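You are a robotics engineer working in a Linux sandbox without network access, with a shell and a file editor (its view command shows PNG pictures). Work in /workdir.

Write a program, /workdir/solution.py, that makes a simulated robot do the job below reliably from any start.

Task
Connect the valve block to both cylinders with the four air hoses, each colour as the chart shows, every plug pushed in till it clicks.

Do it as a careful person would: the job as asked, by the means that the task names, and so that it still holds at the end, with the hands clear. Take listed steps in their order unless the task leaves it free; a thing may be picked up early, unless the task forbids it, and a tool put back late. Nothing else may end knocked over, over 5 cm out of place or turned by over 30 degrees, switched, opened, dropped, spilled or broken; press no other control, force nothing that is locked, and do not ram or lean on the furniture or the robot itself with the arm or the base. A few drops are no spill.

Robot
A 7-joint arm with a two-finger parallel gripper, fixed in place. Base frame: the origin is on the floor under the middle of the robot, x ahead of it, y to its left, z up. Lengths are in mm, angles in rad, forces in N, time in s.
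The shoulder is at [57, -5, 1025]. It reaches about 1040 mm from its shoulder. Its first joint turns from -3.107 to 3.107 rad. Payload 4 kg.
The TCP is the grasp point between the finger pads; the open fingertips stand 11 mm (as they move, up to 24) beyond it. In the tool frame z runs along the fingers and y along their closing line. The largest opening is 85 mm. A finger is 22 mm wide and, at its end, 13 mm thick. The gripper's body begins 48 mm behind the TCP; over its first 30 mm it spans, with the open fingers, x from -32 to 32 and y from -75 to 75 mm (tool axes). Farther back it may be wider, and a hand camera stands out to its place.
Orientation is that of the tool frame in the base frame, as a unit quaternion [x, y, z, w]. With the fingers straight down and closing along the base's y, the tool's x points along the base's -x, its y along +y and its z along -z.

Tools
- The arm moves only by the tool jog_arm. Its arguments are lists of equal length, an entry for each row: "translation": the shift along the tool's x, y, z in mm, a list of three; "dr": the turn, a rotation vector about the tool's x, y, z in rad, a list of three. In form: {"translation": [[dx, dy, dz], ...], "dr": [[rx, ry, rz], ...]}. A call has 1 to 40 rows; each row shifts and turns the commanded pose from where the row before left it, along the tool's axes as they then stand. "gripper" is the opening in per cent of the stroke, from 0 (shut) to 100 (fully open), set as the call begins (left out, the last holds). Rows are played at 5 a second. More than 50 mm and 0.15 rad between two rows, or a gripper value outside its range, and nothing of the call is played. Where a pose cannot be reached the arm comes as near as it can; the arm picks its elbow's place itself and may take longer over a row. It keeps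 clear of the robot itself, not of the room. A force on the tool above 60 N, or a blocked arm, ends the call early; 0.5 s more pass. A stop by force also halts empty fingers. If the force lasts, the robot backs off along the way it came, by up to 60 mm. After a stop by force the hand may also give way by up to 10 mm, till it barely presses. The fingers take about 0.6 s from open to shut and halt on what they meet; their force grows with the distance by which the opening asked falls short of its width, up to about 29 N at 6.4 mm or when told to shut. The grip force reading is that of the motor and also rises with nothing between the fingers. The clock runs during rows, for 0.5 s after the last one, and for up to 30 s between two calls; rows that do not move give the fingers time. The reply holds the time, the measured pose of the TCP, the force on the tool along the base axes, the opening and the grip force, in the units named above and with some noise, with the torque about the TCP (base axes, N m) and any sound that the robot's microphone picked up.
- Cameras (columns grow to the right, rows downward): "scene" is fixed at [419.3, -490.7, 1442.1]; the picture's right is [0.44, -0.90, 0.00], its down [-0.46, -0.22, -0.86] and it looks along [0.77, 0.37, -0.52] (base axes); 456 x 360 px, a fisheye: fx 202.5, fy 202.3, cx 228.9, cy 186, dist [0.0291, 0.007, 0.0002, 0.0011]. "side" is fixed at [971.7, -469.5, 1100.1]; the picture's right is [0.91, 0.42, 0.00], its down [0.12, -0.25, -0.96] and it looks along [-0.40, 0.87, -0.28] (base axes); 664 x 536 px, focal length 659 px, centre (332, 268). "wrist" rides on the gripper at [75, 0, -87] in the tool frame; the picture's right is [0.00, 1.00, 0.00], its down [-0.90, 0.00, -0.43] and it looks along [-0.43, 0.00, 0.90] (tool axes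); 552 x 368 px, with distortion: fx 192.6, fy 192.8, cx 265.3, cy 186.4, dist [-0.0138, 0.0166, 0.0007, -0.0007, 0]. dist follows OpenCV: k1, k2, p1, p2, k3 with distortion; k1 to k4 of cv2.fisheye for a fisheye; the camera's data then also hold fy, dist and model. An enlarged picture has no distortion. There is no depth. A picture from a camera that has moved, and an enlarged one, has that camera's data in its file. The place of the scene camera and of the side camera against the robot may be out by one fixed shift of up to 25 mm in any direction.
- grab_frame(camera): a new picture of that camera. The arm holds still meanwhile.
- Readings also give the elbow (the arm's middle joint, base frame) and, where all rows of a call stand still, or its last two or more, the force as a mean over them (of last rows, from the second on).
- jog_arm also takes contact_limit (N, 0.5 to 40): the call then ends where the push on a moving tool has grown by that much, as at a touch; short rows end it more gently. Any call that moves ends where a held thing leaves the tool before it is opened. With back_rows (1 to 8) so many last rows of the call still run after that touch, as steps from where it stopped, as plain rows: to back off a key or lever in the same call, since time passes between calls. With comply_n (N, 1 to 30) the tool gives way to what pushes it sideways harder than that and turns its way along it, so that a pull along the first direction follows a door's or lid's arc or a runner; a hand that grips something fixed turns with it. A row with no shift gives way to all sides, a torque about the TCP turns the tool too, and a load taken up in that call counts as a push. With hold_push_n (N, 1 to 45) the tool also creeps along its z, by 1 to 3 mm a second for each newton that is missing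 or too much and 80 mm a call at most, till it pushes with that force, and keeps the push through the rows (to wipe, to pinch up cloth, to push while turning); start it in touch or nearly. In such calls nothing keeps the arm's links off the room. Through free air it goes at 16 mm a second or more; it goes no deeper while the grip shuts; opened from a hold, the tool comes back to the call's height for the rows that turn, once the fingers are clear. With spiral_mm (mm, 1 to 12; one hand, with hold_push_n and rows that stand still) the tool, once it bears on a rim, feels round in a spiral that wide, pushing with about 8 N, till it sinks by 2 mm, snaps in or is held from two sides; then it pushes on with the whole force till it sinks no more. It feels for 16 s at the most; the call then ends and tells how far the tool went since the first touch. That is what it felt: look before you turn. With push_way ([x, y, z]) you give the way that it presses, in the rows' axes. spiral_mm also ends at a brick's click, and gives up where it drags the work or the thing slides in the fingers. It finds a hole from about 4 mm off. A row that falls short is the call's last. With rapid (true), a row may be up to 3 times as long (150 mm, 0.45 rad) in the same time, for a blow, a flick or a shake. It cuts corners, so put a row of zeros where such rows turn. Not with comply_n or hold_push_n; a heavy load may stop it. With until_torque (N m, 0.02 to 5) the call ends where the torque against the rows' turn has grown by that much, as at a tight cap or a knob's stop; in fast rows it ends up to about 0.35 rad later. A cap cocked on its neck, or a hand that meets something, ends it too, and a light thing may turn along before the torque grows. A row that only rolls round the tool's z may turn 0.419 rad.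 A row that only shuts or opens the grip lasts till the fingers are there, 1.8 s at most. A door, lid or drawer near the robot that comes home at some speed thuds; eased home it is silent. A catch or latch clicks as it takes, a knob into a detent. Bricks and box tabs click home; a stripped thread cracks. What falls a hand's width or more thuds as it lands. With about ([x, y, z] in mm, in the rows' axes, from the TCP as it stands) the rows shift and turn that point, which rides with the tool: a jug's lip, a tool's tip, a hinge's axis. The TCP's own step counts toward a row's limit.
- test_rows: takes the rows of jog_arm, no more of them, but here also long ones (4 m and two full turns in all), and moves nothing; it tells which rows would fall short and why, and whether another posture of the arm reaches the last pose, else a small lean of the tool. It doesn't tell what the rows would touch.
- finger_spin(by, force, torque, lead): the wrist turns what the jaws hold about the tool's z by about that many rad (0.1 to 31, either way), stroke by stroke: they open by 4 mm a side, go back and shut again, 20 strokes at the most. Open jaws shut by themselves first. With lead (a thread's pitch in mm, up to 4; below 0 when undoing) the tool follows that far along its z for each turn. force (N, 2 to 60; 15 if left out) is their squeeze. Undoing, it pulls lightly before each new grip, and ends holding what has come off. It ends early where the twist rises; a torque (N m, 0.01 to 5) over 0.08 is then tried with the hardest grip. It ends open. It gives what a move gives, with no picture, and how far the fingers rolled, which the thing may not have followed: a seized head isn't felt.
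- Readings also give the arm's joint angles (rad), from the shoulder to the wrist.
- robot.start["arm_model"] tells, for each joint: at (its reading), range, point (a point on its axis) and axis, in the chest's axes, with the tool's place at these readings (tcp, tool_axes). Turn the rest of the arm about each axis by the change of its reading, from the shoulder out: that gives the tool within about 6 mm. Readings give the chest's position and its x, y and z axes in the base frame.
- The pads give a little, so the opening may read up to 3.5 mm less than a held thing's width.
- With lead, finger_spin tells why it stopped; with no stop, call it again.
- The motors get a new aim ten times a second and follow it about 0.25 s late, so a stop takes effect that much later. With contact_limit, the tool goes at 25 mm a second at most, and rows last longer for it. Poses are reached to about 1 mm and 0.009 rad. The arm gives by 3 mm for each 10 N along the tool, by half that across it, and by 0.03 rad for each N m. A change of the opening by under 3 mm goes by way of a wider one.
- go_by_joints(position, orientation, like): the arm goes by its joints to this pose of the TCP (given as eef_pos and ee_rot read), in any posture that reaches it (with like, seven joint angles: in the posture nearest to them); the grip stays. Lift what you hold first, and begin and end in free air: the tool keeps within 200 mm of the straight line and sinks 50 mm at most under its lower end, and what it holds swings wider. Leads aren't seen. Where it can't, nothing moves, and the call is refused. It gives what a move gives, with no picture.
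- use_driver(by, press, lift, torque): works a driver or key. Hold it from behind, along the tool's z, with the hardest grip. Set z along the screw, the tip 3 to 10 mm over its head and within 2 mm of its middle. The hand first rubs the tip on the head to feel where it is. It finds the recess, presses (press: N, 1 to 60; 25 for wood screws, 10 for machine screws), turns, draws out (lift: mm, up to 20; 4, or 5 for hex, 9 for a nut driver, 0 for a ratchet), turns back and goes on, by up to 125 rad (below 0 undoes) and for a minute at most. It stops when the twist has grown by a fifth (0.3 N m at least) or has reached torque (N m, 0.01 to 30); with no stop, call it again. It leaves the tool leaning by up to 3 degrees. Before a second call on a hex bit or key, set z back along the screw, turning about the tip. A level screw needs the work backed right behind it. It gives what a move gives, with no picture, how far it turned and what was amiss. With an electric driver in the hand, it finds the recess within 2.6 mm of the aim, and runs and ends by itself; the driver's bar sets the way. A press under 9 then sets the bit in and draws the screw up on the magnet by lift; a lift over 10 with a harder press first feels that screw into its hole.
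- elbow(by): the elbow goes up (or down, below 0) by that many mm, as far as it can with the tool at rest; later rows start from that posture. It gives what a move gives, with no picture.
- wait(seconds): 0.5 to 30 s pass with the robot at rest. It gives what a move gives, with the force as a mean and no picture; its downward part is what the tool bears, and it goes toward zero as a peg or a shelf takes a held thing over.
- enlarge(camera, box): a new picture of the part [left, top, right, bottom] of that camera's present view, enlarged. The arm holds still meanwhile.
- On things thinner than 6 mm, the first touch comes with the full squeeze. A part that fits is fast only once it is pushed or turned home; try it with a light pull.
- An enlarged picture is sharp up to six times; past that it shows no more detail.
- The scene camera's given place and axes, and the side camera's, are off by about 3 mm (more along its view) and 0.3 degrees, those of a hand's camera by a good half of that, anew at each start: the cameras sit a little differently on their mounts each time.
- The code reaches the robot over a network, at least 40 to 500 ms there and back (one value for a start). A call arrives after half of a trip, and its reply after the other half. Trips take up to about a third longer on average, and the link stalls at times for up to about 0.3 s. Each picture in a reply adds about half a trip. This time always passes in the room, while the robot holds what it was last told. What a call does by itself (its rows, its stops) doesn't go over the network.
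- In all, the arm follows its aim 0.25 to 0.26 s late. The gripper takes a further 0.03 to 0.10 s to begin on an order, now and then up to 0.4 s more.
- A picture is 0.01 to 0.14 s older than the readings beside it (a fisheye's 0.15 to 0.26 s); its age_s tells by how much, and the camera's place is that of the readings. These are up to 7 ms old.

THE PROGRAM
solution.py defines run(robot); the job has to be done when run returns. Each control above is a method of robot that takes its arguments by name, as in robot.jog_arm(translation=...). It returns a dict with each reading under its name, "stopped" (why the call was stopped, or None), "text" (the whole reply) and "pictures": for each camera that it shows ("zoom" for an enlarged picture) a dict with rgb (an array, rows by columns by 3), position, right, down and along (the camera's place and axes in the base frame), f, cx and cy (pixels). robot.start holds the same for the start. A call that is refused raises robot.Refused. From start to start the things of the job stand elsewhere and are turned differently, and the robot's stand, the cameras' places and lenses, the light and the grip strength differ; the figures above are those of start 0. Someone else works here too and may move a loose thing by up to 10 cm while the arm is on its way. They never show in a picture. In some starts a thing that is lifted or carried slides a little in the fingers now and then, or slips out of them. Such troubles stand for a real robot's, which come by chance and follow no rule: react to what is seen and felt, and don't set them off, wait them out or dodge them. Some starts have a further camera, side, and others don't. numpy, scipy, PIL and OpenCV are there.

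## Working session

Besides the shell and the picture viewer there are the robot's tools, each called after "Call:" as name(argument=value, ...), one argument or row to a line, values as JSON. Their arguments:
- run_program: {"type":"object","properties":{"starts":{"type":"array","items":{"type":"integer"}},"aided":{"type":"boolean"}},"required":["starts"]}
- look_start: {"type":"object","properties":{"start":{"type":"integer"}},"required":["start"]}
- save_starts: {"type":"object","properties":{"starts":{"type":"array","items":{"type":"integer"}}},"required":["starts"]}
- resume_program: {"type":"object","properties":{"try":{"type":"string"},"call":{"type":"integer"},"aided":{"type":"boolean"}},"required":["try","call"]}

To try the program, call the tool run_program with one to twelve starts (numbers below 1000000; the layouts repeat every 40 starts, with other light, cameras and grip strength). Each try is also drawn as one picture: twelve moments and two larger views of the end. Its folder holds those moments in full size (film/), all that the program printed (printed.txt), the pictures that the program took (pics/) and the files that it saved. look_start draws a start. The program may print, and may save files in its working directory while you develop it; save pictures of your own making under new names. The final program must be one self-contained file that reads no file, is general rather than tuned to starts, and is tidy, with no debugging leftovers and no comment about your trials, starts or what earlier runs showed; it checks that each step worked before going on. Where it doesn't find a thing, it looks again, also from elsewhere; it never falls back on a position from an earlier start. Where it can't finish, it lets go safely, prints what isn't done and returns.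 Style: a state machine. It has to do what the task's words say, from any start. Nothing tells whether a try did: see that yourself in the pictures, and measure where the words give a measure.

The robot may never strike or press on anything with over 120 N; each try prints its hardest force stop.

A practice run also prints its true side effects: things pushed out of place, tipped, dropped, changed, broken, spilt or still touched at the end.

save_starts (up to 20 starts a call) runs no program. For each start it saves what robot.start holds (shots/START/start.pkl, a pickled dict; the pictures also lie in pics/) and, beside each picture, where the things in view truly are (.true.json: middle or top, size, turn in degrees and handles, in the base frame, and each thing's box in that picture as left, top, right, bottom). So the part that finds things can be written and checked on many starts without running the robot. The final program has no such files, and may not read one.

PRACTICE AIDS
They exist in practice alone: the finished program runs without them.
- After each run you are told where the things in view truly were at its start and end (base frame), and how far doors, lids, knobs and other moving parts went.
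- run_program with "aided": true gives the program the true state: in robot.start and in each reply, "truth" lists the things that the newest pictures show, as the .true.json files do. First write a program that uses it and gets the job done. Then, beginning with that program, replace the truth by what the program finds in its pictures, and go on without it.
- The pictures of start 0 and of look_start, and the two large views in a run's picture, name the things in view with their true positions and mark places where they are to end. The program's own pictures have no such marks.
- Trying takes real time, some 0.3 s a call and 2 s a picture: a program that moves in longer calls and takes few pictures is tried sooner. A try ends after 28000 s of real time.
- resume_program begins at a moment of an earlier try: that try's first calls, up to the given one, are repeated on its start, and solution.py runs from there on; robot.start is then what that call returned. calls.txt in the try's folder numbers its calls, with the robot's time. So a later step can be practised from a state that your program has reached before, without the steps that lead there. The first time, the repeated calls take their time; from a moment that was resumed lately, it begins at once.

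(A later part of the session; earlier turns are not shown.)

```bash
cd /workdir && sed -n 1,330p solution.py
```

```text
"""Connect a valve block to two air cylinders with four coloured hoses, as a chart shows.

Everything is found with the hand camera. Lengths are in mm, angles in rad, forces in N.
The three blocks stand in a row, the rail. Rail coordinates are (u, w, h): u into the
ports, w to the left along the row, h above the table.

The job is a state machine (see Job). After FIND_RAIL, MEASURE_PORTS, READ_CHART and SURVEY,
each plug goes through CHOOSE, EXAMINE, GRASP, HOIST (a hose's first plug) or CARRY (its
second), AIM, PUSH, RELEASE and LET_GO. INSPECT and PARK end the job. The other states
recover from a plug that is hidden, lies badly, has slipped or hasn't clicked.
"""
import copy
import enum
import itertools
from collections import Counter
from dataclasses import dataclass, field

import cv2
import numpy as np
from scipy import ndimage
from scipy.optimize import least_squares
from scipy.spatial import cKDTree
from scipy.spatial.transform import Rotation

UP = np.array([0.0, 0.0, 1.0])
COLOURS = ("yellow", "red", "green", "blue")

# The arm and its hand.
FINGERS_DOWN = Rotation.from_quat([0, 1, 0, 0])
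FULL_GAP = 85.0
REACH_MARGIN, BEND_MARGIN = 14.0, 0.27
# How far the wrist can roll: by its last joint alone, and low over the table, where the elbow helps.
JOINT_ROLL, ROLL_LIMIT = 2.8, np.pi + 0.8

# The rail: ports from left to right, as they also stand on the chart.
PORT_NAMES = ("GRIPPER OPEN", "GRIPPER SHUT", "VALVE 1", "VALVE 2", "VALVE 3", "VALVE 4",
              "STAGE UP", "STAGE DOWN")
PORT_W = np.array([218.0, 162.0, 69.0, 23.0, -23.0, -69.0, -162.0, -218.0])
PORT_H, BORE_RADIUS = 40.5, 4.2
BUTTON_U, BUTTON_H, BUTTON_PITCH = 31.0, 101.5, 46.0
# Its solid parts as boxes (lowest corner, highest corner): blocks, what stands on them, base plates, ports.
RAIL_BOXES = np.array([[[17, -97, 0], [67, 97, 77]], [[17, 140, 0], [67, 240, 77]], [[17, -240, 0], [67, -140, 77]],
                       [[21, -85, 77], [62, 85, 104]], [[31, 160, 77], [53, 220, 116]],
                       [[16, -214, 77], [64, -166, 107]], [[9, -260, 0], [75, 260, 7]]]
                      + [[[0, w - 10.5, PORT_H - 10.5], [17, w + 10.5, PORT_H + 10.5]] for w in PORT_W])


def wrap(angle):
    return (angle + np.pi) % (2 * np.pi) - np.pi


def unit(v):
    return v / np.linalg.norm(v, axis=-1, keepdims=True)


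def level(heading):
    return np.array([np.cos(heading), np.sin(heading), 0.0])


def heading_of(v):
    return float(np.arctan2(v[1], v[0]))


# ---------------------------------------------------------------- pictures

class Picture:
    """A picture with its camera model."""

    def __init__(self, data):
        self.rgb = data["rgb"]
        self.origin = np.array(data["position"], float)
        self.axes = Rotation.from_matrix(np.column_stack([data["right"], data["down"], data["along"]])).as_matrix()
        self.matrix = np.array([[data["f"], 0, data["cx"]], [0, data.get("fy", data["f"]), data["cy"]], [0, 0, 1.0]])
        self.dist = np.array(data.get("dist", np.zeros(5)), float)
        self.size = np.array(self.rgb.shape[1::-1])

    def placed(self, origin, axes):
        other = copy.copy(self)
        other.origin, other.axes = origin, axes
        return other

    def corrected(self, correction):
        """The picture with its camera shifted and turned along its own axes."""
        return self.placed(self.origin + self.axes @ correction[:3], self.axes @ cv2.Rodrigues(correction[3:])[0])

    def rays(self, pixels):
        pixels = np.asarray(pixels, float).reshape(-1, 1, 2)
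        flat = cv2.undistortPointsIter(pixels, self.matrix, self.dist, None, None, (3, 20, 1e-6)).reshape(-1, 2)
        return unit(np.column_stack([flat, np.ones(len(flat))]) @ self.axes.T)

    def on_plane(self, pixels, z):
        rays = self.rays(pixels)
        return self.origin + rays * ((z - self.origin[2]) / rays[:, 2:])

    def project(self, points):
        local = (np.asarray(points, float) - self.origin) @ self.axes
        depth = np.maximum(local[..., 2], 1e-3)
        x, y = np.clip(local[..., 0] / depth, -3, 3), np.clip(local[..., 1] / depth, -3, 3)
        k1, k2, p1, p2, k3 = self.dist
        r2 = x * x + y * y
        scale = 1 + r2 * (k1 + r2 * (k2 + r2 * k3))
        bent = np.stack([x * scale + 2 * p1 * x * y + p2 * (r2 + 2 * x * x),
                         y * scale + 2 * p2 * x * y + p1 * (r2 + 2 * y * y)], axis=-1)
        return bent * np.diag(self.matrix)[:2] + self.matrix[:2, 2]

    def holds(self, pixels, margin=0):
        return np.all((pixels >= margin) & (pixels <= self.size - 1 - margin), axis=-1)


def table_colour(rgb):
    """The colour of the largest light area, which is the table top."""
    pixels = rgb[::3, ::3].reshape(-1, 3).astype(float)
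    bright = pixels.sum(1)
    light = pixels[bright >= np.percentile(bright, 60)]
    warmth = (light[:, 0] - light[:, 2]) / light.sum(1)
    low, high = np.percentile(warmth, [45, 90])
    return np.median(light[(warmth >= low) & (warmth <= high)], axis=0)


def colour_scores(rgb, table):
    """For each hose colour a picture that is 0 on the table and about 1 on that colour."""
    r, g, b = np.moveaxis(rgb.astype(np.float32) / table.astype(np.float32), -1, 0)
    top = np.maximum(np.maximum(r, g), b) + 0.08
    return {"red": (r - g - 2 * np.maximum(g - b - 0.03, 0)) / top / 0.53,
            "green": (g - r - 2 * np.maximum(b - 0.85 * g, 0)) / top / 0.5,
            "blue": (b - np.maximum(r, g)) / top / 0.45,
            "yellow": (g - b - 2 * np.maximum(g - r, 0)) / top / 0.5}


def blobs(mask, weight=None):
    """Middles (column, row) and areas of the patches of a mask."""
    labels, count = ndimage.label(mask, np.ones((3, 3)))
    if not count:
        return np.zeros((0, 2)), np.zeros(0)
    index = np.arange(1, count + 1)
    middles = ndimage.center_of_mass(mask if weight is None else weight, labels, index)
    return np.array(middles)[:, ::-1], ndimage.sum(mask, labels, index)


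def corners(box):
    return np.array(list(itertools.product(*np.transpose(box))), float)


class Rail:
    """The frame of the row of blocks."""

    def __init__(self, origin, heading):
        self.origin, self.heading = np.array(origin, float), heading
        self.axes = Rotation.from_rotvec(heading * UP).as_matrix()
        self.table = self.origin[2]
        self.ports = self.world(np.column_stack([np.zeros(8), PORT_W, np.full(8, PORT_H)]))

    def world(self, points):
        return np.asarray(points, float) @ self.axes.T + self.origin

    def local(self, points):
        return (np.asarray(points, float) - self.origin) @ self.axes

    def silhouette(self, picture, boxes):
        """The part of a picture that these boxes cover."""
        mask = np.zeros(picture.rgb.shape[:2], np.uint8)
        for box in boxes:
            pieces = np.linspace(box[0, 1], box[1, 1], int((box[1, 1] - box[0, 1]) / 60) + 2)
            for w0, w1 in zip(pieces, pieces[1:]):
                points = self.world(corners([[box[0, 0], w0, box[0, 2]], [box[1, 0], w1, box[1, 2]]]))
                if np.all(unit(points - picture.origin) @ picture.axes[:, 2] > 0.35):
                    cv2.fillConvexPoly(mask, cv2.convexHull(picture.project(points).round().astype(np.int32)), 1)
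        return mask > 0


def find_rail(picture):
    """The rail, from four orange buttons on dark coils with brass ports below; None if they don't show."""
    table = table_colour(picture.rgb)
    r, g, b = np.moveaxis(picture.rgb / table, -1, 0)
    orange = (r - g) * (b > 0.5 * g) * (ndimage.median_filter(g, size=13) < 0.55)
    spots, areas = blobs(orange > 0.13, orange)
    rays = picture.rays(spots[np.argsort(-areas)[:40]]) if len(spots) >= 4 else np.zeros((0, 3))
    rays = rays[rays[:, 2] < -0.25]
    flat = rays[:, :2] / -rays[:, 2:]
    brass = ndimage.maximum_filter(colour_scores(picture.rgb, table)["yellow"], size=5) > 0.5
    best, most = None, 3
    for first, last in itertools.combinations(flat, 2):
        drop = 3 * BUTTON_PITCH / np.linalg.norm(last - first)
        row = first + np.outer([1 / 3, 2 / 3], last - first)
        if not 100 < drop < 550 or drop * np.linalg.norm(row[:, None] - flat, axis=2).min(1).max() > 3:
            continue
        middle = picture.origin + drop * np.append((first + last) / 2, -1)
        heading = heading_of(last - first) + np.pi / 2
        heading = wrap(heading + np.pi * (level(heading) @ middle < 0))
        rail = Rail(middle - BUTTON_U * level(heading) - BUTTON_H * UP, heading)
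        pixels = picture.project(rail.ports + 6 * level(heading))
        count = sum(brass[int(v), int(u)] for u, v in pixels[picture.holds(pixels)])
        if count > most:
            best, most = rail, count
    return best


def find_bores(picture, table, rail, search=12.0):
    """The middles of the ports' bores in a picture, by port index: dark discs in brass rings."""
    brass = np.clip(colour_scores(picture.rgb, table)["yellow"], 0, 0.7)
    pitch, size = 0.25, 7.5
    radius = np.hypot(*np.meshgrid(*[np.arange(-size, size + pitch, pitch)] * 2))
    template = np.clip(radius - BORE_RADIUS, -0.6, 0.6).astype(np.float32)
    steps = np.arange(-search - size, search + size + pitch, pitch)
    face = np.stack([np.zeros((len(steps),) * 2), *np.meshgrid(steps, steps)], axis=-1) @ rail.axes.T
    found = {}
    for index, port in enumerate(rail.ports):
        if not picture.holds(picture.project(port), 15):
            continue
        pixels = picture.project(port + face).astype(np.float32)
        patch = cv2.remap(brass, pixels, None, cv2.INTER_LINEAR)
        contrast = cv2.matchTemplate(patch, template, cv2.TM_CCOEFF) / template.size / template.var()
        match = cv2.matchTemplate(patch, template, cv2.TM_CCOEFF_NORMED) * (contrast > 0.2)
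        if match[1:-1, 1:-1].max() == match.max() > 0.8:
            peak = np.array(ndimage.center_of_mass(np.maximum(match - match.max() + 0.05, 0)))
            h, w = peak * pitch - search
            found[index] = picture.project(port + rail.axes @ [0, w, h])
    return found


def fit_rail(rail, sightings):
    """The rail and the camera's mounting error, from (picture, bores) pairs taken from different sides."""
    def model(x):
        return Rail(rail.origin + x[:3], rail.heading + x[3])

    def misses(x):
        ports, result = model(x).ports, []
        for picture, bores in sightings:
            for port, pixel in bores.items():
                scale = np.linalg.norm(ports[port] - picture.origin) / picture.matrix[0, 0]
                result.append(scale * (picture.corrected(x[4:]).project(ports[port]) - pixel))
        return np.ravel(result)

    def costs(x):
        miss = misses(x)
        return np.append(miss / (1 + (miss / 0.4) ** 2) ** 0.4, 0.15 * x[4:] / scale[4:])

    scale = np.array([2, 2, 2, 0.004, 2, 2, 2, 0.004, 0.004, 0.004])
    rough = least_squares(lambda x: misses(np.append(x, np.zeros(6))), np.zeros(4), loss="soft_l1", x_scale=scale[:4]).x
    x = least_squares(costs, np.append(rough, np.zeros(6)), x_scale=scale).x
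    return model(x), x[4:], float(np.median(np.abs(misses(x))))


# ---------------------------------------------------------------- plugs

# A plug's axis points to its nipple and starts at the grasp point in the coloured sleeve.
# Each part is given as (place along the axis, radius) pairs.
NIPPLE = ((18.0, 3.45), (30.5, 3.45), (31.8, 2.15))
SLEEVE = ((-7.2, 6.7), (-6.6, 7.3), (17.4, 7.3), (18.0, 6.7))
TAIL = ((-15.2, 3.5), (-7.2, 5.0))
STUB = ((-25.0, 3.6), (-14.2, 3.0))
PLUG_RADIUS, SLEEVE_FRONT, PLUG_TIP, PLUG_END = 7.5, 18.0, 32.0, -16.0


@dataclass
class Plug:
    """A plug's pose and how badly it fits its picture. A hidden one is only inferred."""
    colour: str
    place: np.ndarray
    axis: np.ndarray
    misfit: float = 0.0
    hidden: bool = False

    def at(self, along):
        return self.place + along * self.axis


def patch(along, across):
    return np.array(list(itertools.product(along, across)), float)


def spot_plugs(picture, scores, colour, z):
    """Plugs of a colour that lie at about height z: a thick sleeve, a bare nipple ahead, a hose behind."""
    own, brass = np.clip(scores[colour], 0, 1), np.clip(scores["yellow"] / 0.8, 0, 1)
    either = np.maximum(own, brass)
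    depth = ndimage.distance_transform_edt(ndimage.median_filter(own, 3) > 0.4)
    pixels = np.argwhere(depth >= 2)[:, ::-1]
    if not len(pixels):
        return []
    places = picture.on_plane(pixels, z)
    scale = (places - picture.origin) @ picture.axes[:, 2] / picture.matrix[0, 0]
    places = places[(depth[pixels[:, 1], pixels[:, 0]] * scale > 4.5) & (scale > 0) & (scale < 3)]
    places = places[np.unique(np.round(places[:, :2] / 2), axis=0, return_index=True)[1]][:1500]
    headings = np.linspace(-np.pi, np.pi, 48, endpoint=False)
    axes = np.array([level(heading) for heading in headings])
    sides = unit(np.cross(axes, (places - picture.origin)[:, None]))

    def mean(image, points):
        spots = places[:, None, None] + points[:, :1] * axes[:, None] + points[:, 1:] * sides[:, :, None]
        columns, rows = np.moveaxis(picture.project(spots), -1, 0)
        return ndimage.map_coordinates(image, [rows, columns], order=1)

    sleeve = mean(own, patch((-6, -1, 4, 9, 14), (-5, 0, 5))).mean(2)
    beside = mean(own, patch((-4, 4, 12), (-11, 11))).mean(2)
    shoulders = mean(own, patch((-15, 24, 29), (-7.5, 7.5))).mean(2)
    nipple = mean(brass, patch((23, 26, 29), (0,))).mean(2)
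    beyond = mean(either, patch((39, 44), (-5, -2.5, 0, 2.5, 5))).mean(2)
    hose = mean(either, patch((-13, -19, -25), (-4, -2, 0, 2, 4))).reshape(len(places), len(axes), 3, 5).max(3).mean(2)
    tinted = mean(own, patch((23, 26, 29), (0,))).mean(2) * (colour != "yellow")
    misfit = 1.7 - sleeve + 0.5 * (beside + shoulders + beyond + tinted) - 0.4 * nipple - 0.3 * hose
    plugs = []
    while misfit.size and misfit.min() < 0.62:
        k, turn = np.unravel_index(misfit.argmin(), misfit.shape)
        plugs.append(Plug(colour, places[k], axes[turn], float(misfit.min())))
        offsets = places[:, None] + 4.5 * axes - plugs[-1].at(4.5)
        along = np.clip(offsets @ axes[turn], -10, 10)
        misfit[np.linalg.norm(offsets - along[..., None] * axes[turn], axis=2) < 11] = np.inf
    return plugs


def frame_of(axis):
    side = unit(np.cross(UP, axis))
    return np.column_stack([axis, side, np.cross(axis, side)])


def plug_outline(picture, place, frame):
    """A plug's outline in the picture: its points in the plug's frame, their normals, and which are the sleeve's."""
    angles = np.linspace(0, 2 * np.pi, 40, endpoint=False)
    hulls = []
    for part in (SLEEVE, NIPPLE, TAIL, STUB):
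        points = np.array([[s, r * np.cos(a), r * np.sin(a)] for s, r in part for a in angles])
        pixels = picture.project(place + points @ frame.T).astype(np.float32)
        order = cv2.convexHull(pixels, returnPoints=False).ravel()
        hulls.append((points[order], pixels[order]))
    outline = []
    for k, (points, _) in enumerate(hulls[:3]):
        closed = np.vstack([points, points[:1]])
        walked = np.append(0, np.cumsum(np.linalg.norm(np.diff(closed, axis=0), axis=1)))
        steps = np.arange(0, walked[-1], (1.0, 0.5, 0.8)[k])
        even = np.column_stack([np.interp(steps, walked, closed[:, i]) for i in range(3)])
```

```bash
cd /workdir && cat src/c_arm.py src/dev.py
```

```text
# ---------------------------------------------------------------- the arm

@dataclass
class Pose:
    """A pose of the hand: fingers down, camera behind the TCP as seen along the heading.

    The heading is not wrapped, so that it tells which way the wrist has to turn.
    lean is a level rotation vector that tips the whole hand.
    """
    place: np.ndarray
    heading: float
    lean: np.ndarray = field(default_factory=lambda: np.zeros(3))

    @property
    def rotation(self):
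        return Rotation.from_rotvec(self.lean) * Rotation.from_rotvec(self.heading * UP) * FINGERS_DOWN

    def shifted(self, by):
        return Pose(self.place + by, self.heading, self.lean)

    def at_height(self, z):
        return self.shifted((z - self.place[2]) * UP)

    def toward(self, other, part):
        return Pose(*(a + part * (b - a) for a, b in ((self.place, other.place), (self.heading, other.heading),
                                                      (self.lean, other.lean))))


def lean_toward(heading, angle):
    """The lean that makes the fingers point that far toward a heading."""
    return angle * np.cross(level(heading), UP)


def hand_points(gap):
    """Points on the outside of the fingers, the gripper's body and the camera, in the tool frame."""
    half = gap / 2
    rings = [(-11, 11, half + 13, 23), (-11, 11, half + 13, 8), (-12, 12, half + 15, -10), (-18, 18, half + 32, -25),
             (-20, 20, min(half + 50, 75), -40), (-32, 32, 72, -48), (-38, 38, 72, -78), (-45, 60, 45, -100),
             (55, 93, 22, -72), (55, 97, 22, -105)]
    return np.array([[x, y, z] for x0, x1, y1, z in rings
                     for x in np.linspace(x0, x1, 2 + int((x1 - x0) / 15))
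                     for y in np.linspace(-y1, y1, 2 + int(y1 / 7))])


def clearance(points, boxes):
    """The least distance of any of the points from the boxes; below zero inside."""
    outside = np.maximum(boxes[:, 0] - points[:, None], points[:, None] - boxes[:, 1])
    return float(np.min(np.linalg.norm(np.maximum(outside, 0), axis=2) + np.minimum(outside.max(2), 0)))


class Kinematics:
    """The arm's joints, to choose a posture with the elbow up and the wrist free to turn."""

    def __init__(self, start):
        model = start["arm_model"]
        chest, origin = np.array(start["chest axes"]), np.array(start["chest position"])
        self.zero, self.limit = np.array(model["at"]), np.array(model["range"])[:, 1]
        self.points, self.axes = np.array(model["point"]) @ chest + origin, unit(np.array(model["axis"]) @ chest)
        self.tcp, self.tool = np.array(model["tcp"]) @ chest + origin, (np.array(model["tool_axes"]) @ chest).T
        self.shoulder = np.append(self.points[0, :2], self.points[1, 2])
        self.hand_length = np.linalg.norm(self.tcp - self.points[5])
        self.upper_arm, self.forearm = (np.linalg.norm(self.points[i] - self.points[i + 2]) for i in (1, 3))
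        self.folded = abs(self.upper_arm + self.forearm * np.exp(1j * self.limit[3]))

    def forward(self, joints):
        """The TCP, the tool's axes, and each joint's point and axis at these joint angles."""
        turn, shift, points, axes = np.eye(3), np.zeros(3), [], []
        for point, axis, angle in zip(self.points, self.axes, joints - self.zero):
            points.append(turn @ point + shift)
            axes.append(turn @ axis)
            step = cv2.Rodrigues(axis * angle)[0]
            turn, shift = turn @ step, shift + turn @ (point - step @ point)
        return turn @ self.tcp + shift, turn @ self.tool, np.array(points), np.array(axes)

    def azimuth(self, place):
        return heading_of(place - self.shoulder)

    def roll(self, pose):
        """The angle of the last joint with the elbow straight up."""
        return pose.heading + np.pi - self.azimuth(pose.place)

    def posture(self, pose):
        """Joint angles for a pose, with the elbow up and away from the joints' limits."""
        joints = np.array([self.azimuth(pose.place), 0.7, 0, 1.6, 0, 0.85, self.roll(pose)])
        goal = pose.rotation.as_matrix()
        for _ in range(60):
            tcp, tool, points, axes = self.forward(joints)
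            error = np.append((pose.place - tcp) / 300, cv2.Rodrigues(goal @ tool.T)[0])
            jacobian = np.vstack([np.cross(axes, tcp - points).T / 300, axes.T])
            inverse = jacobian.T @ np.linalg.inv(jacobian @ jacobian.T + 1e-4 * np.eye(6))
            wish = -np.sign(joints) * np.maximum(np.abs(joints) - self.limit + 0.5, 0) * [1, 1, 1, 0, 1, 1, 1]
            wish[2] -= 0.15 * joints[2]
            step = inverse @ (error - jacobian @ wish) + wish
            joints += step * min(1, 0.4 / max(np.abs(step).max(), 1e-9))
        return joints

    def wrist(self, pose):
        return pose.place - self.hand_length * pose.rotation.apply(UP) - self.shoulder

    def stretch(self, pose):
        """How far the wrist would be beyond its reach."""
        return np.linalg.norm(self.wrist(pose)) - self.upper_arm - self.forearm + REACH_MARGIN

    def cramp(self, pose):
        """How far the wrist would be too near to the shoulder."""
        return self.folded + REACH_MARGIN - np.linalg.norm(self.wrist(pose))

    def bend(self, pose):
        """The angle between the forearm and the hand, with the elbow up."""
        wrist = self.wrist(pose)
        distance = np.linalg.norm(wrist)
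        cosine = (self.forearm ** 2 + distance ** 2 - self.upper_arm ** 2) / (2 * self.forearm * distance)
        slope = np.arcsin(wrist[2] / distance) - np.arccos(np.clip(cosine, -1, 1))
        return np.arccos((np.cos(slope) * level(heading_of(wrist)) + np.sin(slope) * UP) @ pose.rotation.apply(UP))

    def within_reach(self, pose):
        """The pose, leaned outward or inward as far as is needed to reach it."""
        for angle in np.arange(0, 0.7, 0.02) * (-1 if self.cramp(pose) > 0 else 1):
            leaned = Pose(pose.place, pose.heading, pose.lean + lean_toward(self.azimuth(pose.place), angle))
            if max(self.stretch(leaned), self.cramp(leaned), self.bend(leaned) - self.limit[5] + BEND_MARGIN) <= 0:
                break
        return leaned


class Arm:
    """Moves the hand through poses, keeps track of the commanded one and takes pictures."""

    def __init__(self, robot):
        self.robot, self.reply = robot, robot.start
        self.kinematics = Kinematics(robot.start)
        self.adopt_reading()
        self.wide = Picture(robot.start["pictures"]["wrist"])
        self.camera_place, self.camera_axes = (self.wide.origin - self.tcp) @ self.tool, self.tool.T @ self.wide.axes
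        self.correction = np.zeros(6)

    @property
    def tcp(self):
        return np.array(self.reply["eef_pos"])

    @property
    def tool(self):
        return Rotation.from_quat(self.reply["ee_rot"]).as_matrix()

    @property
    def gap(self):
        return self.reply["finger_gap"]

    @property
    def force(self):
        return np.array(self.reply.get("mean force", self.reply["force"]))

    @property
    def clicked(self):
        return "snap" in str(self.reply.get("heard"))

    def adopt_reading(self):
        """Take the measured pose as the commanded one, with the heading that the wrist stands at."""
        turn = Rotation.from_quat(self.reply["ee_rot"]) * FINGERS_DOWN.inv()
        z = turn.apply(UP)
        lean = np.cross(UP, z) / np.sinc(np.arccos(np.clip(z[2], -1, 1)) / np.pi)
        heading = (Rotation.from_rotvec(lean).inv() * turn).as_rotvec()[2]
        near = self.reply["joint angles"][6] - np.pi + self.kinematics.azimuth(self.tcp)
        self.pose = Pose(self.tcp, near + wrap(heading - near), lean)

    def nearest_turn(self, pose, roll=0.0):
        """The same pose with the whole turn of the wrist that is nearest to a roll."""
        off = self.kinematics.roll(pose) - roll
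        return Pose(pose.place, pose.heading + wrap(off) - off, pose.lean)

    def move(self, *poses, step=45.0, turn=0.14, rest=0, **options):
        """Go through the poses in straight lines; tells whether the last one was reached."""
        path = [self.pose]
        for pose in poses:
            last = path[-1]
            angle = abs(pose.heading - last.heading) + np.linalg.norm(pose.lean - last.lean)
            count = int(np.ceil(max(np.linalg.norm(pose.place - last.place) / step, angle / turn, 1)))
            path += [last.toward(pose, (i + 1) / count) for i in range(count)]
        path += [path[-1]] * rest
        for first in range(0, len(path) - 1, 40):
            part = path[first:first + 41]
            back = [pose.rotation.inv() for pose in part]
            self.reply = self.robot.jog_arm(
                translation=[r.apply(b.place - a.place).tolist() for r, a, b in zip(back, part, part[1:])],
                dr=[(a * b.inv()).as_rotvec().tolist() for a, b in zip(back, back[1:])], **options)
            self.pose = part[-1]
            trace("move", self.pose, options, self.reply)  #DEV
            if self.reply["stopped"] or "out of reach" in self.reply["text"]:
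                self.adopt_reading()
                return False
            if np.linalg.norm(self.tcp - self.pose.place) > 12:
                self.adopt_reading()
        return True

    def settle(self, pose, tolerance=0.5):
        """Go to a pose and make up for what the hand falls short of it."""
        aim = pose
        for _ in range(4):
            if not self.move(aim, rest=2):
                return False
            miss = pose.place - self.tcp
            if np.linalg.norm(miss) < tolerance:
                break
            aim = aim.shifted(miss)
        return True

    def bear(self, way, force, pivot=None):
        """Bear on something with a force; with a pivot in the tool frame, rock the hand to and fro about it."""
        pitches = [0.0] * 8 if pivot is None else [0.0] * 5 + [-0.02] * 5 + [0.02] * 5
        options = {} if pivot is None else {"about": pivot.tolist()}
        self.reply = self.robot.jog_arm(translation=[[0, 0, 0]] * len(pitches), dr=[[0, pitch, 0] for pitch in pitches],
                                        hold_push_n=force, push_way=(way @ self.tool).tolist(), **options)
        trace("move", self.pose, dict(hold_push_n=force), self.reply)  #DEV
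        self.adopt_reading()

    def grip(self, gap):
        self.move(self.pose, rest=2, gripper=100 * min(gap / FULL_GAP, 1))

    def jump(self, pose):
        """Go to a pose in free air, in a good posture."""
        try:
            self.reply = self.robot.go_by_joints(position=pose.place.tolist(),
                                                 orientation=pose.rotation.as_quat().tolist(),
                                                 like=self.kinematics.posture(pose).tolist())
        except self.robot.Refused as why:
            trace("refused", pose, str(why))  #DEV
            return self.move(pose)
        trace("jump", pose, {}, self.reply)  #DEV
        self.adopt_reading()
        if self.reply["stopped"]:
            return False
        self.pose = Pose(pose.place, self.pose.heading + wrap(pose.heading - self.pose.heading), pose.lean)
        return True

    def look(self, name=None):
        reply = self.robot.grab_frame(camera="wrist")
        picture = Picture(reply["pictures"]["wrist"]).corrected(self.correction)
        keep(name, picture, self, reply)  #DEV
        return picture

    def zoom(self, point, times, name=None):
        """An enlarged picture around a point."""
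        view = self.wide.placed(self.tcp + self.tool @ self.camera_place, self.tool @ self.camera_axes)
        half = view.size / times / 2
        middle = np.clip(view.project(point), half, view.size - half)
        box = np.round(np.append(middle - half, middle + half)).astype(int).tolist()
        reply = self.robot.enlarge(camera="wrist", box=box)
        picture = Picture(reply["pictures"]["zoom"]).corrected(self.correction)
        keep(name, picture, self, reply)  #DEV
        return picture
import pickle as _pk, time as _tm
_KEPT={}; _LOG=open('log.txt','w') if __name__!='offline' else None
def keep(name,picture,arm,reply):
    if name and _LOG:
        k='%03d_%s'%(len(_KEPT),name); _KEPT[k]=1
        d=dict(picture.__dict__,tcp=arm.tcp,tool=arm.tool,truth=reply.get('truth'),gap=arm.gap)
        _pk.dump((k,d),open('pics.pkl','ab')); trace('pic',k)
def note(name,obj):
    if _LOG: _pk.dump((name,obj),open('notes.pkl','ab'))
_RAIL=[None]
def _f(v,n=1):
    if isinstance(v,np.ndarray): return '['+' '.join('%.*f'%(n,x) for x in v.ravel())+']'
    if isinstance(v,(float,np.floating)): return '%.2f'%v
    if type(v).__name__=='Pose':
        r=_RAIL[0]
        return 'P(%s %.0f l%.2f)'%(_f(r.local(v.place) if r else v.place),np.degrees(v.heading-(r.heading if r else 0)),np.linalg.norm(v.lean))
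    if type(v).__name__=='Plug':
        r=_RAIL[0]
        return '%s(%s h%.0f s%.0f m%.2f)'%(v.colour,_f(r.local(v.place)),np.degrees(wrap(heading_of(v.axis)-r.heading)),np.degrees(np.arcsin(v.axis[2])),v.misfit)
    if isinstance(v,(list,tuple)): return '('+' '.join(_f(x) for x in v)+')'
    return str(v)
def trace(*a):
    if a[0] in('move','jump'):
        o=a[3]; ex=[l for l in o['text'].split('\n') if l.split(':')[0] not in ('t','eef_pos','ee_rot','force','moment','finger_gap','grasp_force','joint angles','elbow','chest position','chest axes',"joints allow a turn about the tool's z of",'mean force')]
        A=_RAIL[0].axes if _RAIL[0] else np.eye(3)
        if 'hold_push_n' in a[2] or a[2].get('contact_limit') in(10,20):
            ex.insert(0,'rot%s M%s'%(_f(100*(Rotation.from_quat(o['ee_rot'])*Pose(0,_RAIL[0].heading).rotation.inv()).as_rotvec()@A,0),_f(100*np.array(o['moment'])@A,0)))
        a=list(a); a[2]={k:v for k,v in a[2].items() if k!='push_way'}
        s='  %.0f %s %s %s err%s F%s gap %.1f q3 %.1f q7 %.2f %s'%(o['t'],a[0],_f(a[1]),a[2] or '',_f(np.array(o['eef_pos'])-a[1].place),_f(np.array(o.get('mean force',o['force']))@(_RAIL[0].axes if _RAIL[0] else np.eye(3))),o['finger_gap'],o['joint angles'][2],o['joint angles'][6],' | '.join(e[:330] for e in ex))
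    else: s=' '.join(_f(x) for x in a)
    if _LOG: _LOG.write(s+'\n'); _LOG.flush()
    else: print(s)
FIT=[0]
```

```bash
cd /workdir && sed -n 1,300p src/e_job.py
```

```text
# ---------------------------------------------------------------- the job

class State(enum.Enum):
    """Each state is worked by the method of Job with its name, which returns the next state."""
    FIND_RAIL = enum.auto()
    MEASURE_PORTS = enum.auto()
    READ_CHART = enum.auto()
    SURVEY = enum.auto()
    CHOOSE = enum.auto()
    TRACE_HOSE = enum.auto()
    DRAW_IN = enum.auto()
    EXAMINE = enum.auto()
    GRASP = enum.auto()
    SHIFT = enum.auto()
    HOIST = enum.auto()
    CARRY = enum.auto()
    AIM = enum.auto()
    PUSH = enum.auto()
    TUG = enum.auto()
    RELEASE = enum.auto()
    BACK_OUT = enum.auto()
    PUT_DOWN = enum.auto()
    LET_GO = enum.auto()
    INSPECT = enum.auto()
    REGRASP = enum.auto()
    PARK = enum.auto()
    DONE = enum.auto()


VIEW_H, HOVER_H, SHIFT_H, CARRY_H, HANG_H = 280.0, 105.0, 53.0, 100.0, 485.0
HANG_BACK = 85.0
STAND_OFF, ENTERED, SEATED_GAP = 26.0, 3.0, 6.0
PUSH_FORCES, TUG_FORCE = (12, 15, 18), 6
# Fingers that are shut further than this no longer hold a sleeve.
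SLEEVE_GAP = 9.0
# A held plug sags, so it is aimed above the bore; after each miss by the next of these.
AIM_ABOVE = (0.6, 2.0, -1.0)
MOST_TRIES = 12


class Job:
    """The state machine."""

    def __init__(self, robot):
        self.arm = Arm(robot)
        self.kinematics = self.arm.kinematics
        self.table = table_colour(self.arm.wide.rgb)
        self.lookouts = self.look_around()
        self.rail = self.bench = self.wiring = None
        # For each colour: what has been tried with it, and where along the rail its free plug should be.
        self.tries, self.sweeps = Counter(), Counter()
        self.vain, self.expected = {colour: [] for colour in COLOURS}, {}
        # The plug in work: as it lay (plug), how it is taken (hold), and as it sits in the tool frame (held).
        self.colour = self.port = self.plug = self.landing = self.hold = self.held = self.mouth = None
        self.misses, self.found_in_port = 0, False
        # Ports whose plug hasn't clicked, and ports whose plug has clicked and has been seen home.
        self.doubtful, self.confirmed = set(), set()

    def run(self):
        state = State.FIND_RAIL
        while state is not State.DONE:
            trace("==", state.name, self.colour, self.port)  #DEV
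            try:
                state = getattr(self, state.name.lower())()
            except self.arm.robot.Refused as why:
                print(f"Refused during {state.name}: {why}")
                state = State.DONE if state is State.PARK else State.PARK

    # ---- helpers

    def pose_at(self, u, w, h, turn=0.0, pitch=0.0):
        heading = self.rail.heading + turn
        return self.kinematics.within_reach(Pose(self.rail.world([u, w, h]), heading, lean_toward(heading, pitch)))

    def at_height(self, pose, h):
        return self.kinematics.within_reach(pose.at_height(self.rail.table + h))

    def aloft(self, pose, h):
        """The pose at a height, turned back as far as the wrist needs it up there."""
        roll, limit = self.kinematics.roll(pose), np.interp(h, (150, 330), (ROLL_LIMIT, JOINT_ROLL))
        return self.at_height(Pose(pose.place, pose.heading - roll + np.clip(roll, -limit, limit)), h)

    def look_around(self):
        """Pictures of the table from ever new places."""
        arm = self.arm
        ahead, z = self.kinematics.azimuth(arm.tcp), max(arm.tcp[2], 1100.0)
        yield arm.wide
        for radius, side in itertools.product((340, 450), (0, 0.6, -0.6, 1.2, -1.2)):
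            place = self.kinematics.shoulder * [1, 1, 0] + radius * level(ahead + side) + z * UP
            if arm.tcp[2] < z - 100:
                arm.move(arm.pose.at_height(z - 100))
            arm.jump(arm.nearest_turn(Pose(place, ahead + side), self.kinematics.roll(arm.pose)))
            arm.move(arm.pose, rest=1)
            yield arm.look("search")

    def open_ports(self, colour):
        return [port for port in self.wiring[colour] if port not in self.bench.seated]

    def to_do(self):
        return [colour for colour in COLOURS if self.open_ports(colour) and self.tries[colour] < MOST_TRIES]

    def tether(self):
        """The port that already holds the other end of the hose in work, if any."""
        return next((port for port in self.wiring[self.colour] if port in self.bench.seated), None)

    def rise(self, h):
        if self.arm.pose.place[2] < self.rail.table + h - 1:
            self.arm.move(self.at_height(self.arm.pose, h))

    def travel(self, pose):
        """Take the empty hand to a pose high over the table, and get the elbow up on the way."""
        arm, roll = self.arm, self.kinematics.roll
        self.rise(200)
        if abs(arm.reply["joint angles"][2]) > 0.5 or abs(roll(arm.pose) - roll(pose)) > 2.5:
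            arm.move(Pose(pose.place, pose.heading - roll(pose) + np.clip(roll(arm.pose), -2.5, 2.5), pose.lean))
            arm.jump(pose)
        return arm.move(arm.nearest_turn(pose, roll(pose)), rest=2, gripper=100)

    def scan(self, w, u=-40.0):
        """Look down on a stretch of the table and note what lies there."""
        self.travel(self.arm.nearest_turn(self.pose_at(u, np.clip(w, -380, 380), VIEW_H, np.pi)))
        picture = self.arm.zoom(self.rail.world([u - 15, w, 0]), 1.5, "over")
        self.bench.update(picture, self.bench.loose_scores(picture, self.table))
        trace("seen", [p for c in COLOURS for p in self.bench.plugs[c]])  #DEV

    def lies_under(self, colour):
        """Whether another loose hose lies across this one."""
        for other in COLOURS:
            places = self.bench.touching(colour, other)
            if other != colour and len(self.open_ports(other)) == 2 and len(places) > 3:
                picture = self.arm.zoom(places.mean(0), 3.0, "cross")
                scores = self.bench.loose_scores(picture, self.table)
                below = cuts(picture, scores, colour, other, self.rail.table)
                above = cuts(picture, scores, other, colour, self.rail.table)
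                trace("cuts", colour, other, below, above)  #DEV
                if below > above:
                    return True
        return False

    def ways(self, colour):
        """Ways to begin a hose, as (cost, colour, plug, port, landing of the far plug)."""
        bench, ways = self.bench, []
        plugs, loop = bench.plugs[colour][:2], PORT_W[list(self.wiring[colour])]
        buried = sum(loop.min() - 60 < self.rail.local(plug.place)[1] < loop.max() + 60
                     for other in COLOURS if other != colour
                     for plug in bench.plugs[other][:len(self.open_ports(other))])
        base = 0.1 * COLOURS.index(colour) + 0.8 * buried + 1.5 * self.lies_under(colour) + 0.5 * self.tries[colour]
        for plug in plugs:
            taking = min((grasp.cost for grasp in bench.grasps(plug)), default=20)
            bend = sum(np.sign(np.cross(plug.axis, other.place - plug.place)[2]) for other in plugs)
            for side in (-1, 1):
                port = min(self.wiring[colour], key=lambda port: side * PORT_W[port])
                laying, *landing = bench.landing(colour, port, side, self.wiring)
                ways.append((base + taking + laying + 0.7 * (bend * side < 0), colour, plug, port, landing))
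                trace("way", ways[-1][:4], base, laying, bend * side)  #DEV
        return ways

    def setback(self, grasp):
        """What speaks against a grasp after like ones have come to nothing."""
        return sum(0.5 * (other.width == grasp.width) + (np.linalg.norm(other.pose.place - grasp.pose.place) < 12)
                   for other in self.vain[self.colour] if other.direct == grasp.direct)

    def stand_off(self, heading):
        """The hand's pose with the held plug a little before its port, at the turn nearest to a heading."""
        place = self.rail.ports[self.port] - (PLUG_TIP + STAND_OFF) * self.rail.axes[:, 0] + HOLD_DEPTH * UP
        return Pose(place, heading + wrap(self.rail.heading - heading))

    def swings(self, pose):
        """The turn of the wrist at a pose, and the swing from there to the port, that suit both arm and hose."""
        goal, roll = self.stand_off(pose.heading), self.kinematics.roll
        tether = self.tether()
        side = 0 if tether is None else np.sign(self.rail.local(pose.place)[1] - PORT_W[tether])
        natural = wrap(goal.heading - pose.heading + 1.3 * side) - 1.3 * side
        options = []
        for swing, turns in itertools.product((natural, natural - 2 * np.pi * np.sign(natural)), (-1, 0, 1)):
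            start = self.arm.nearest_turn(pose, 2 * np.pi * turns)
            worst = max(abs(roll(start)), abs(roll(Pose(goal.place, start.heading + swing))))
            options.append((worst + 10 * (worst > ROLL_LIMIT) + 3 * abs(side) * (swing != natural), start, swing))
        return min(options, key=lambda option: option[0])[1:]

    def clear_height(self, start, goal, h, room):
        """The least height from h upward at which the hand has that much room on its way."""
        path = [start.toward(goal, part) for part in np.linspace(0, 1, 12)]
        while h < 200 and min(self.bench.room(self.at_height(pose, h), 15) for pose in path) < room:
            h += 10
        return h

    def carried(self, *poses, **options):
        """Move with a plug in the hand; tells whether it is still there."""
        self.arm.move(*map(self.kinematics.within_reach, poses), **options)
        return self.arm.gap > 0.6 * self.hold.width

    def look_at_hold(self):
        """Measure how the plug sits between the fingers; returns the picture."""
        arm = self.arm
        picture = arm.zoom(arm.tcp + arm.tool @ [-24, 0, HOLD_DEPTH], 3.6, "held")
        guess = Plug(self.colour, arm.tcp + arm.tool @ self.held.place, arm.tool @ self.held.axis)
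        plug = fit_plug(picture, colour_scores(picture.rgb, self.table), guess, [6, 1.5, 3, 0.03, 0.2])
        self.held = Plug(self.colour, (plug.place - arm.tcp) @ arm.tool, plug.axis @ arm.tool, plug.misfit)
        trace("held", self.held.place, self.held.axis * 100, plug.misfit)  #DEV
        note("held", (len(_KEPT) - 1, plug.__dict__))  #DEV
        return picture

    def depth(self):
        """How far the held plug's tip is inside its port."""
        return (self.arm.tcp + self.arm.tool @ self.held.at(PLUG_TIP) - self.mouth) @ self.rail.axes[:, 0]

    # ---- states

    def find_rail(self):
        """Look for the blocks, from ever new places."""
        self.rail = next(filter(None, map(find_rail, self.lookouts)), None)
        _RAIL[0] = self.rail  #DEV
        return State.MEASURE_PORTS if self.rail else State.PARK

    def measure_ports(self):
        """Measure the ports from three sides, which also calibrates the hand camera."""
        arm, sightings = self.arm, []
        first = arm.nearest_turn(self.pose_at(-80, -130, VIEW_H, 0.5, 0.2), -np.pi + 0.5)
        arm.move(Pose(first.place, arm.pose.heading))
        arm.jump(first)
        for u, w, h, turn, pitch in ((-70, -160, 120, 0.45, 0.2), (-60, 0, 120, 0, 0.45), (-70, 160, 120, -0.3, 0.1)):
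            arm.move(arm.nearest_turn(self.pose_at(u, w, h, turn, pitch), self.kinematics.roll(arm.pose)), rest=3)
            if not sightings:
                self.table = table_colour(arm.look("table").rgb)
            picture = arm.zoom(self.rail.world([0, 0.85 * w, PORT_H]), 2.2, "ports")
            sightings.append((picture, find_bores(picture, self.table, self.rail)))
        if sum(len(bores) >= 2 for _, bores in sightings) < 2:
            return State.FIND_RAIL
        rail, correction, miss = fit_rail(self.rail, sightings)
        if miss > 0.5:
            return State.FIND_RAIL
        self.rail, arm.correction = rail, correction
        self.bench = Bench(self.rail, self.kinematics)
        _RAIL[0] = self.rail  #DEV
        trace("rail", self.rail.origin, self.rail.heading, arm.correction[:3], 1000 * arm.correction[3:], miss)  #DEV
        note("rail", (self.rail.origin, self.rail.heading, arm.correction, self.table))  #DEV
        return State.READ_CHART

    def read_chart(self):
        """Read from the chart behind the blocks which colour goes to which port."""
        arm = self.arm
        for w, h, pitch in ((0, 280, 0.8), (-90, 250, 0.9), (90, 250, 0.9), (0, 200, 1.0)):
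            arm.move(arm.nearest_turn(self.pose_at(-10, w, h, 0, pitch), self.kinematics.roll(arm.pose)), rest=2)
            picture = arm.look("chart")
            toward = picture.origin + 400 * locate_chart(picture, self.bench.loose_scores(picture, self.table))
            for times in (2.2, 1.7):
                self.wiring = read_wiring(arm.zoom(toward, times, "chartz"), self.rail)
                if self.wiring:
                    trace("wiring", self.wiring)  #DEV
                    return State.SURVEY
        return State.PARK

    def survey(self):
        """Look where the hoses lie."""
        self.scan(-330)
        self.scan(330)
        return State.CHOOSE

    def choose(self):
        """Pick the next plug and its port: the free end of a begun hose, else the hose that is easiest to begin."""
        bench, rail = self.bench, self.rail
        todo = self.to_do()
        if self.doubtful or not todo:
            return State.INSPECT
        colour = min(todo, key=lambda colour: (len(self.open_ports(colour)), colour != self.colour))
        likely = [rail.local(plug.place)[1] for plug in bench.plugs[colour][:1]] or self.expected.get(colour, [])
        for w, u in [(w, -40) for w in likely] + list(itertools.product((0, 330, -330), (-40, -110))):
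            self.scan(w, u)
            if bench.plugs[colour]:
                break
        else:
            self.colour = colour
            return State.TRACE_HOSE
        if len(self.open_ports(colour)) == 1:
            self.colour, self.plug, self.port = colour, bench.plugs[colour][0], self.open_ports(colour)[0]
        else:
            near = [other for other in todo for plug in bench.plugs[other] if abs(rail.local(plug.place)[1] - w) < 260]
            ways = [way for other in {colour, *near} for way in self.ways(other)]
            _, self.colour, self.plug, self.port, self.landing = min(ways, key=lambda way: way[0])
        self.tries[self.colour] += 1
        return State.EXAMINE

    def trace_hose(self):
        """Follow a hose whose plug doesn't show to where it ends."""
        colour, tether = self.colour, self.tether()
        if tether is not None:
            self.scan(PORT_W[tether])
        self.plug, self.port = self.bench.hidden_plug(colour, tether), self.open_ports(colour)[0]
        self.tries[colour] += 1 if self.plug else 4
        trace("end", self.plug)  #DEV
        if self.plug is None:
            return State.CHOOSE
        hangs = tether is not None and self.rail.local(self.plug.place)[0] < EDGE_U + 30
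        return State.DRAW_IN if hangs else State.EXAMINE

    def draw_in(self):
        """Draw an end that hangs over the edge back onto the table, with the hose running between the fingers."""
        arm, rail, w0 = self.arm, self.rail, PORT_W[self.tether()]
```

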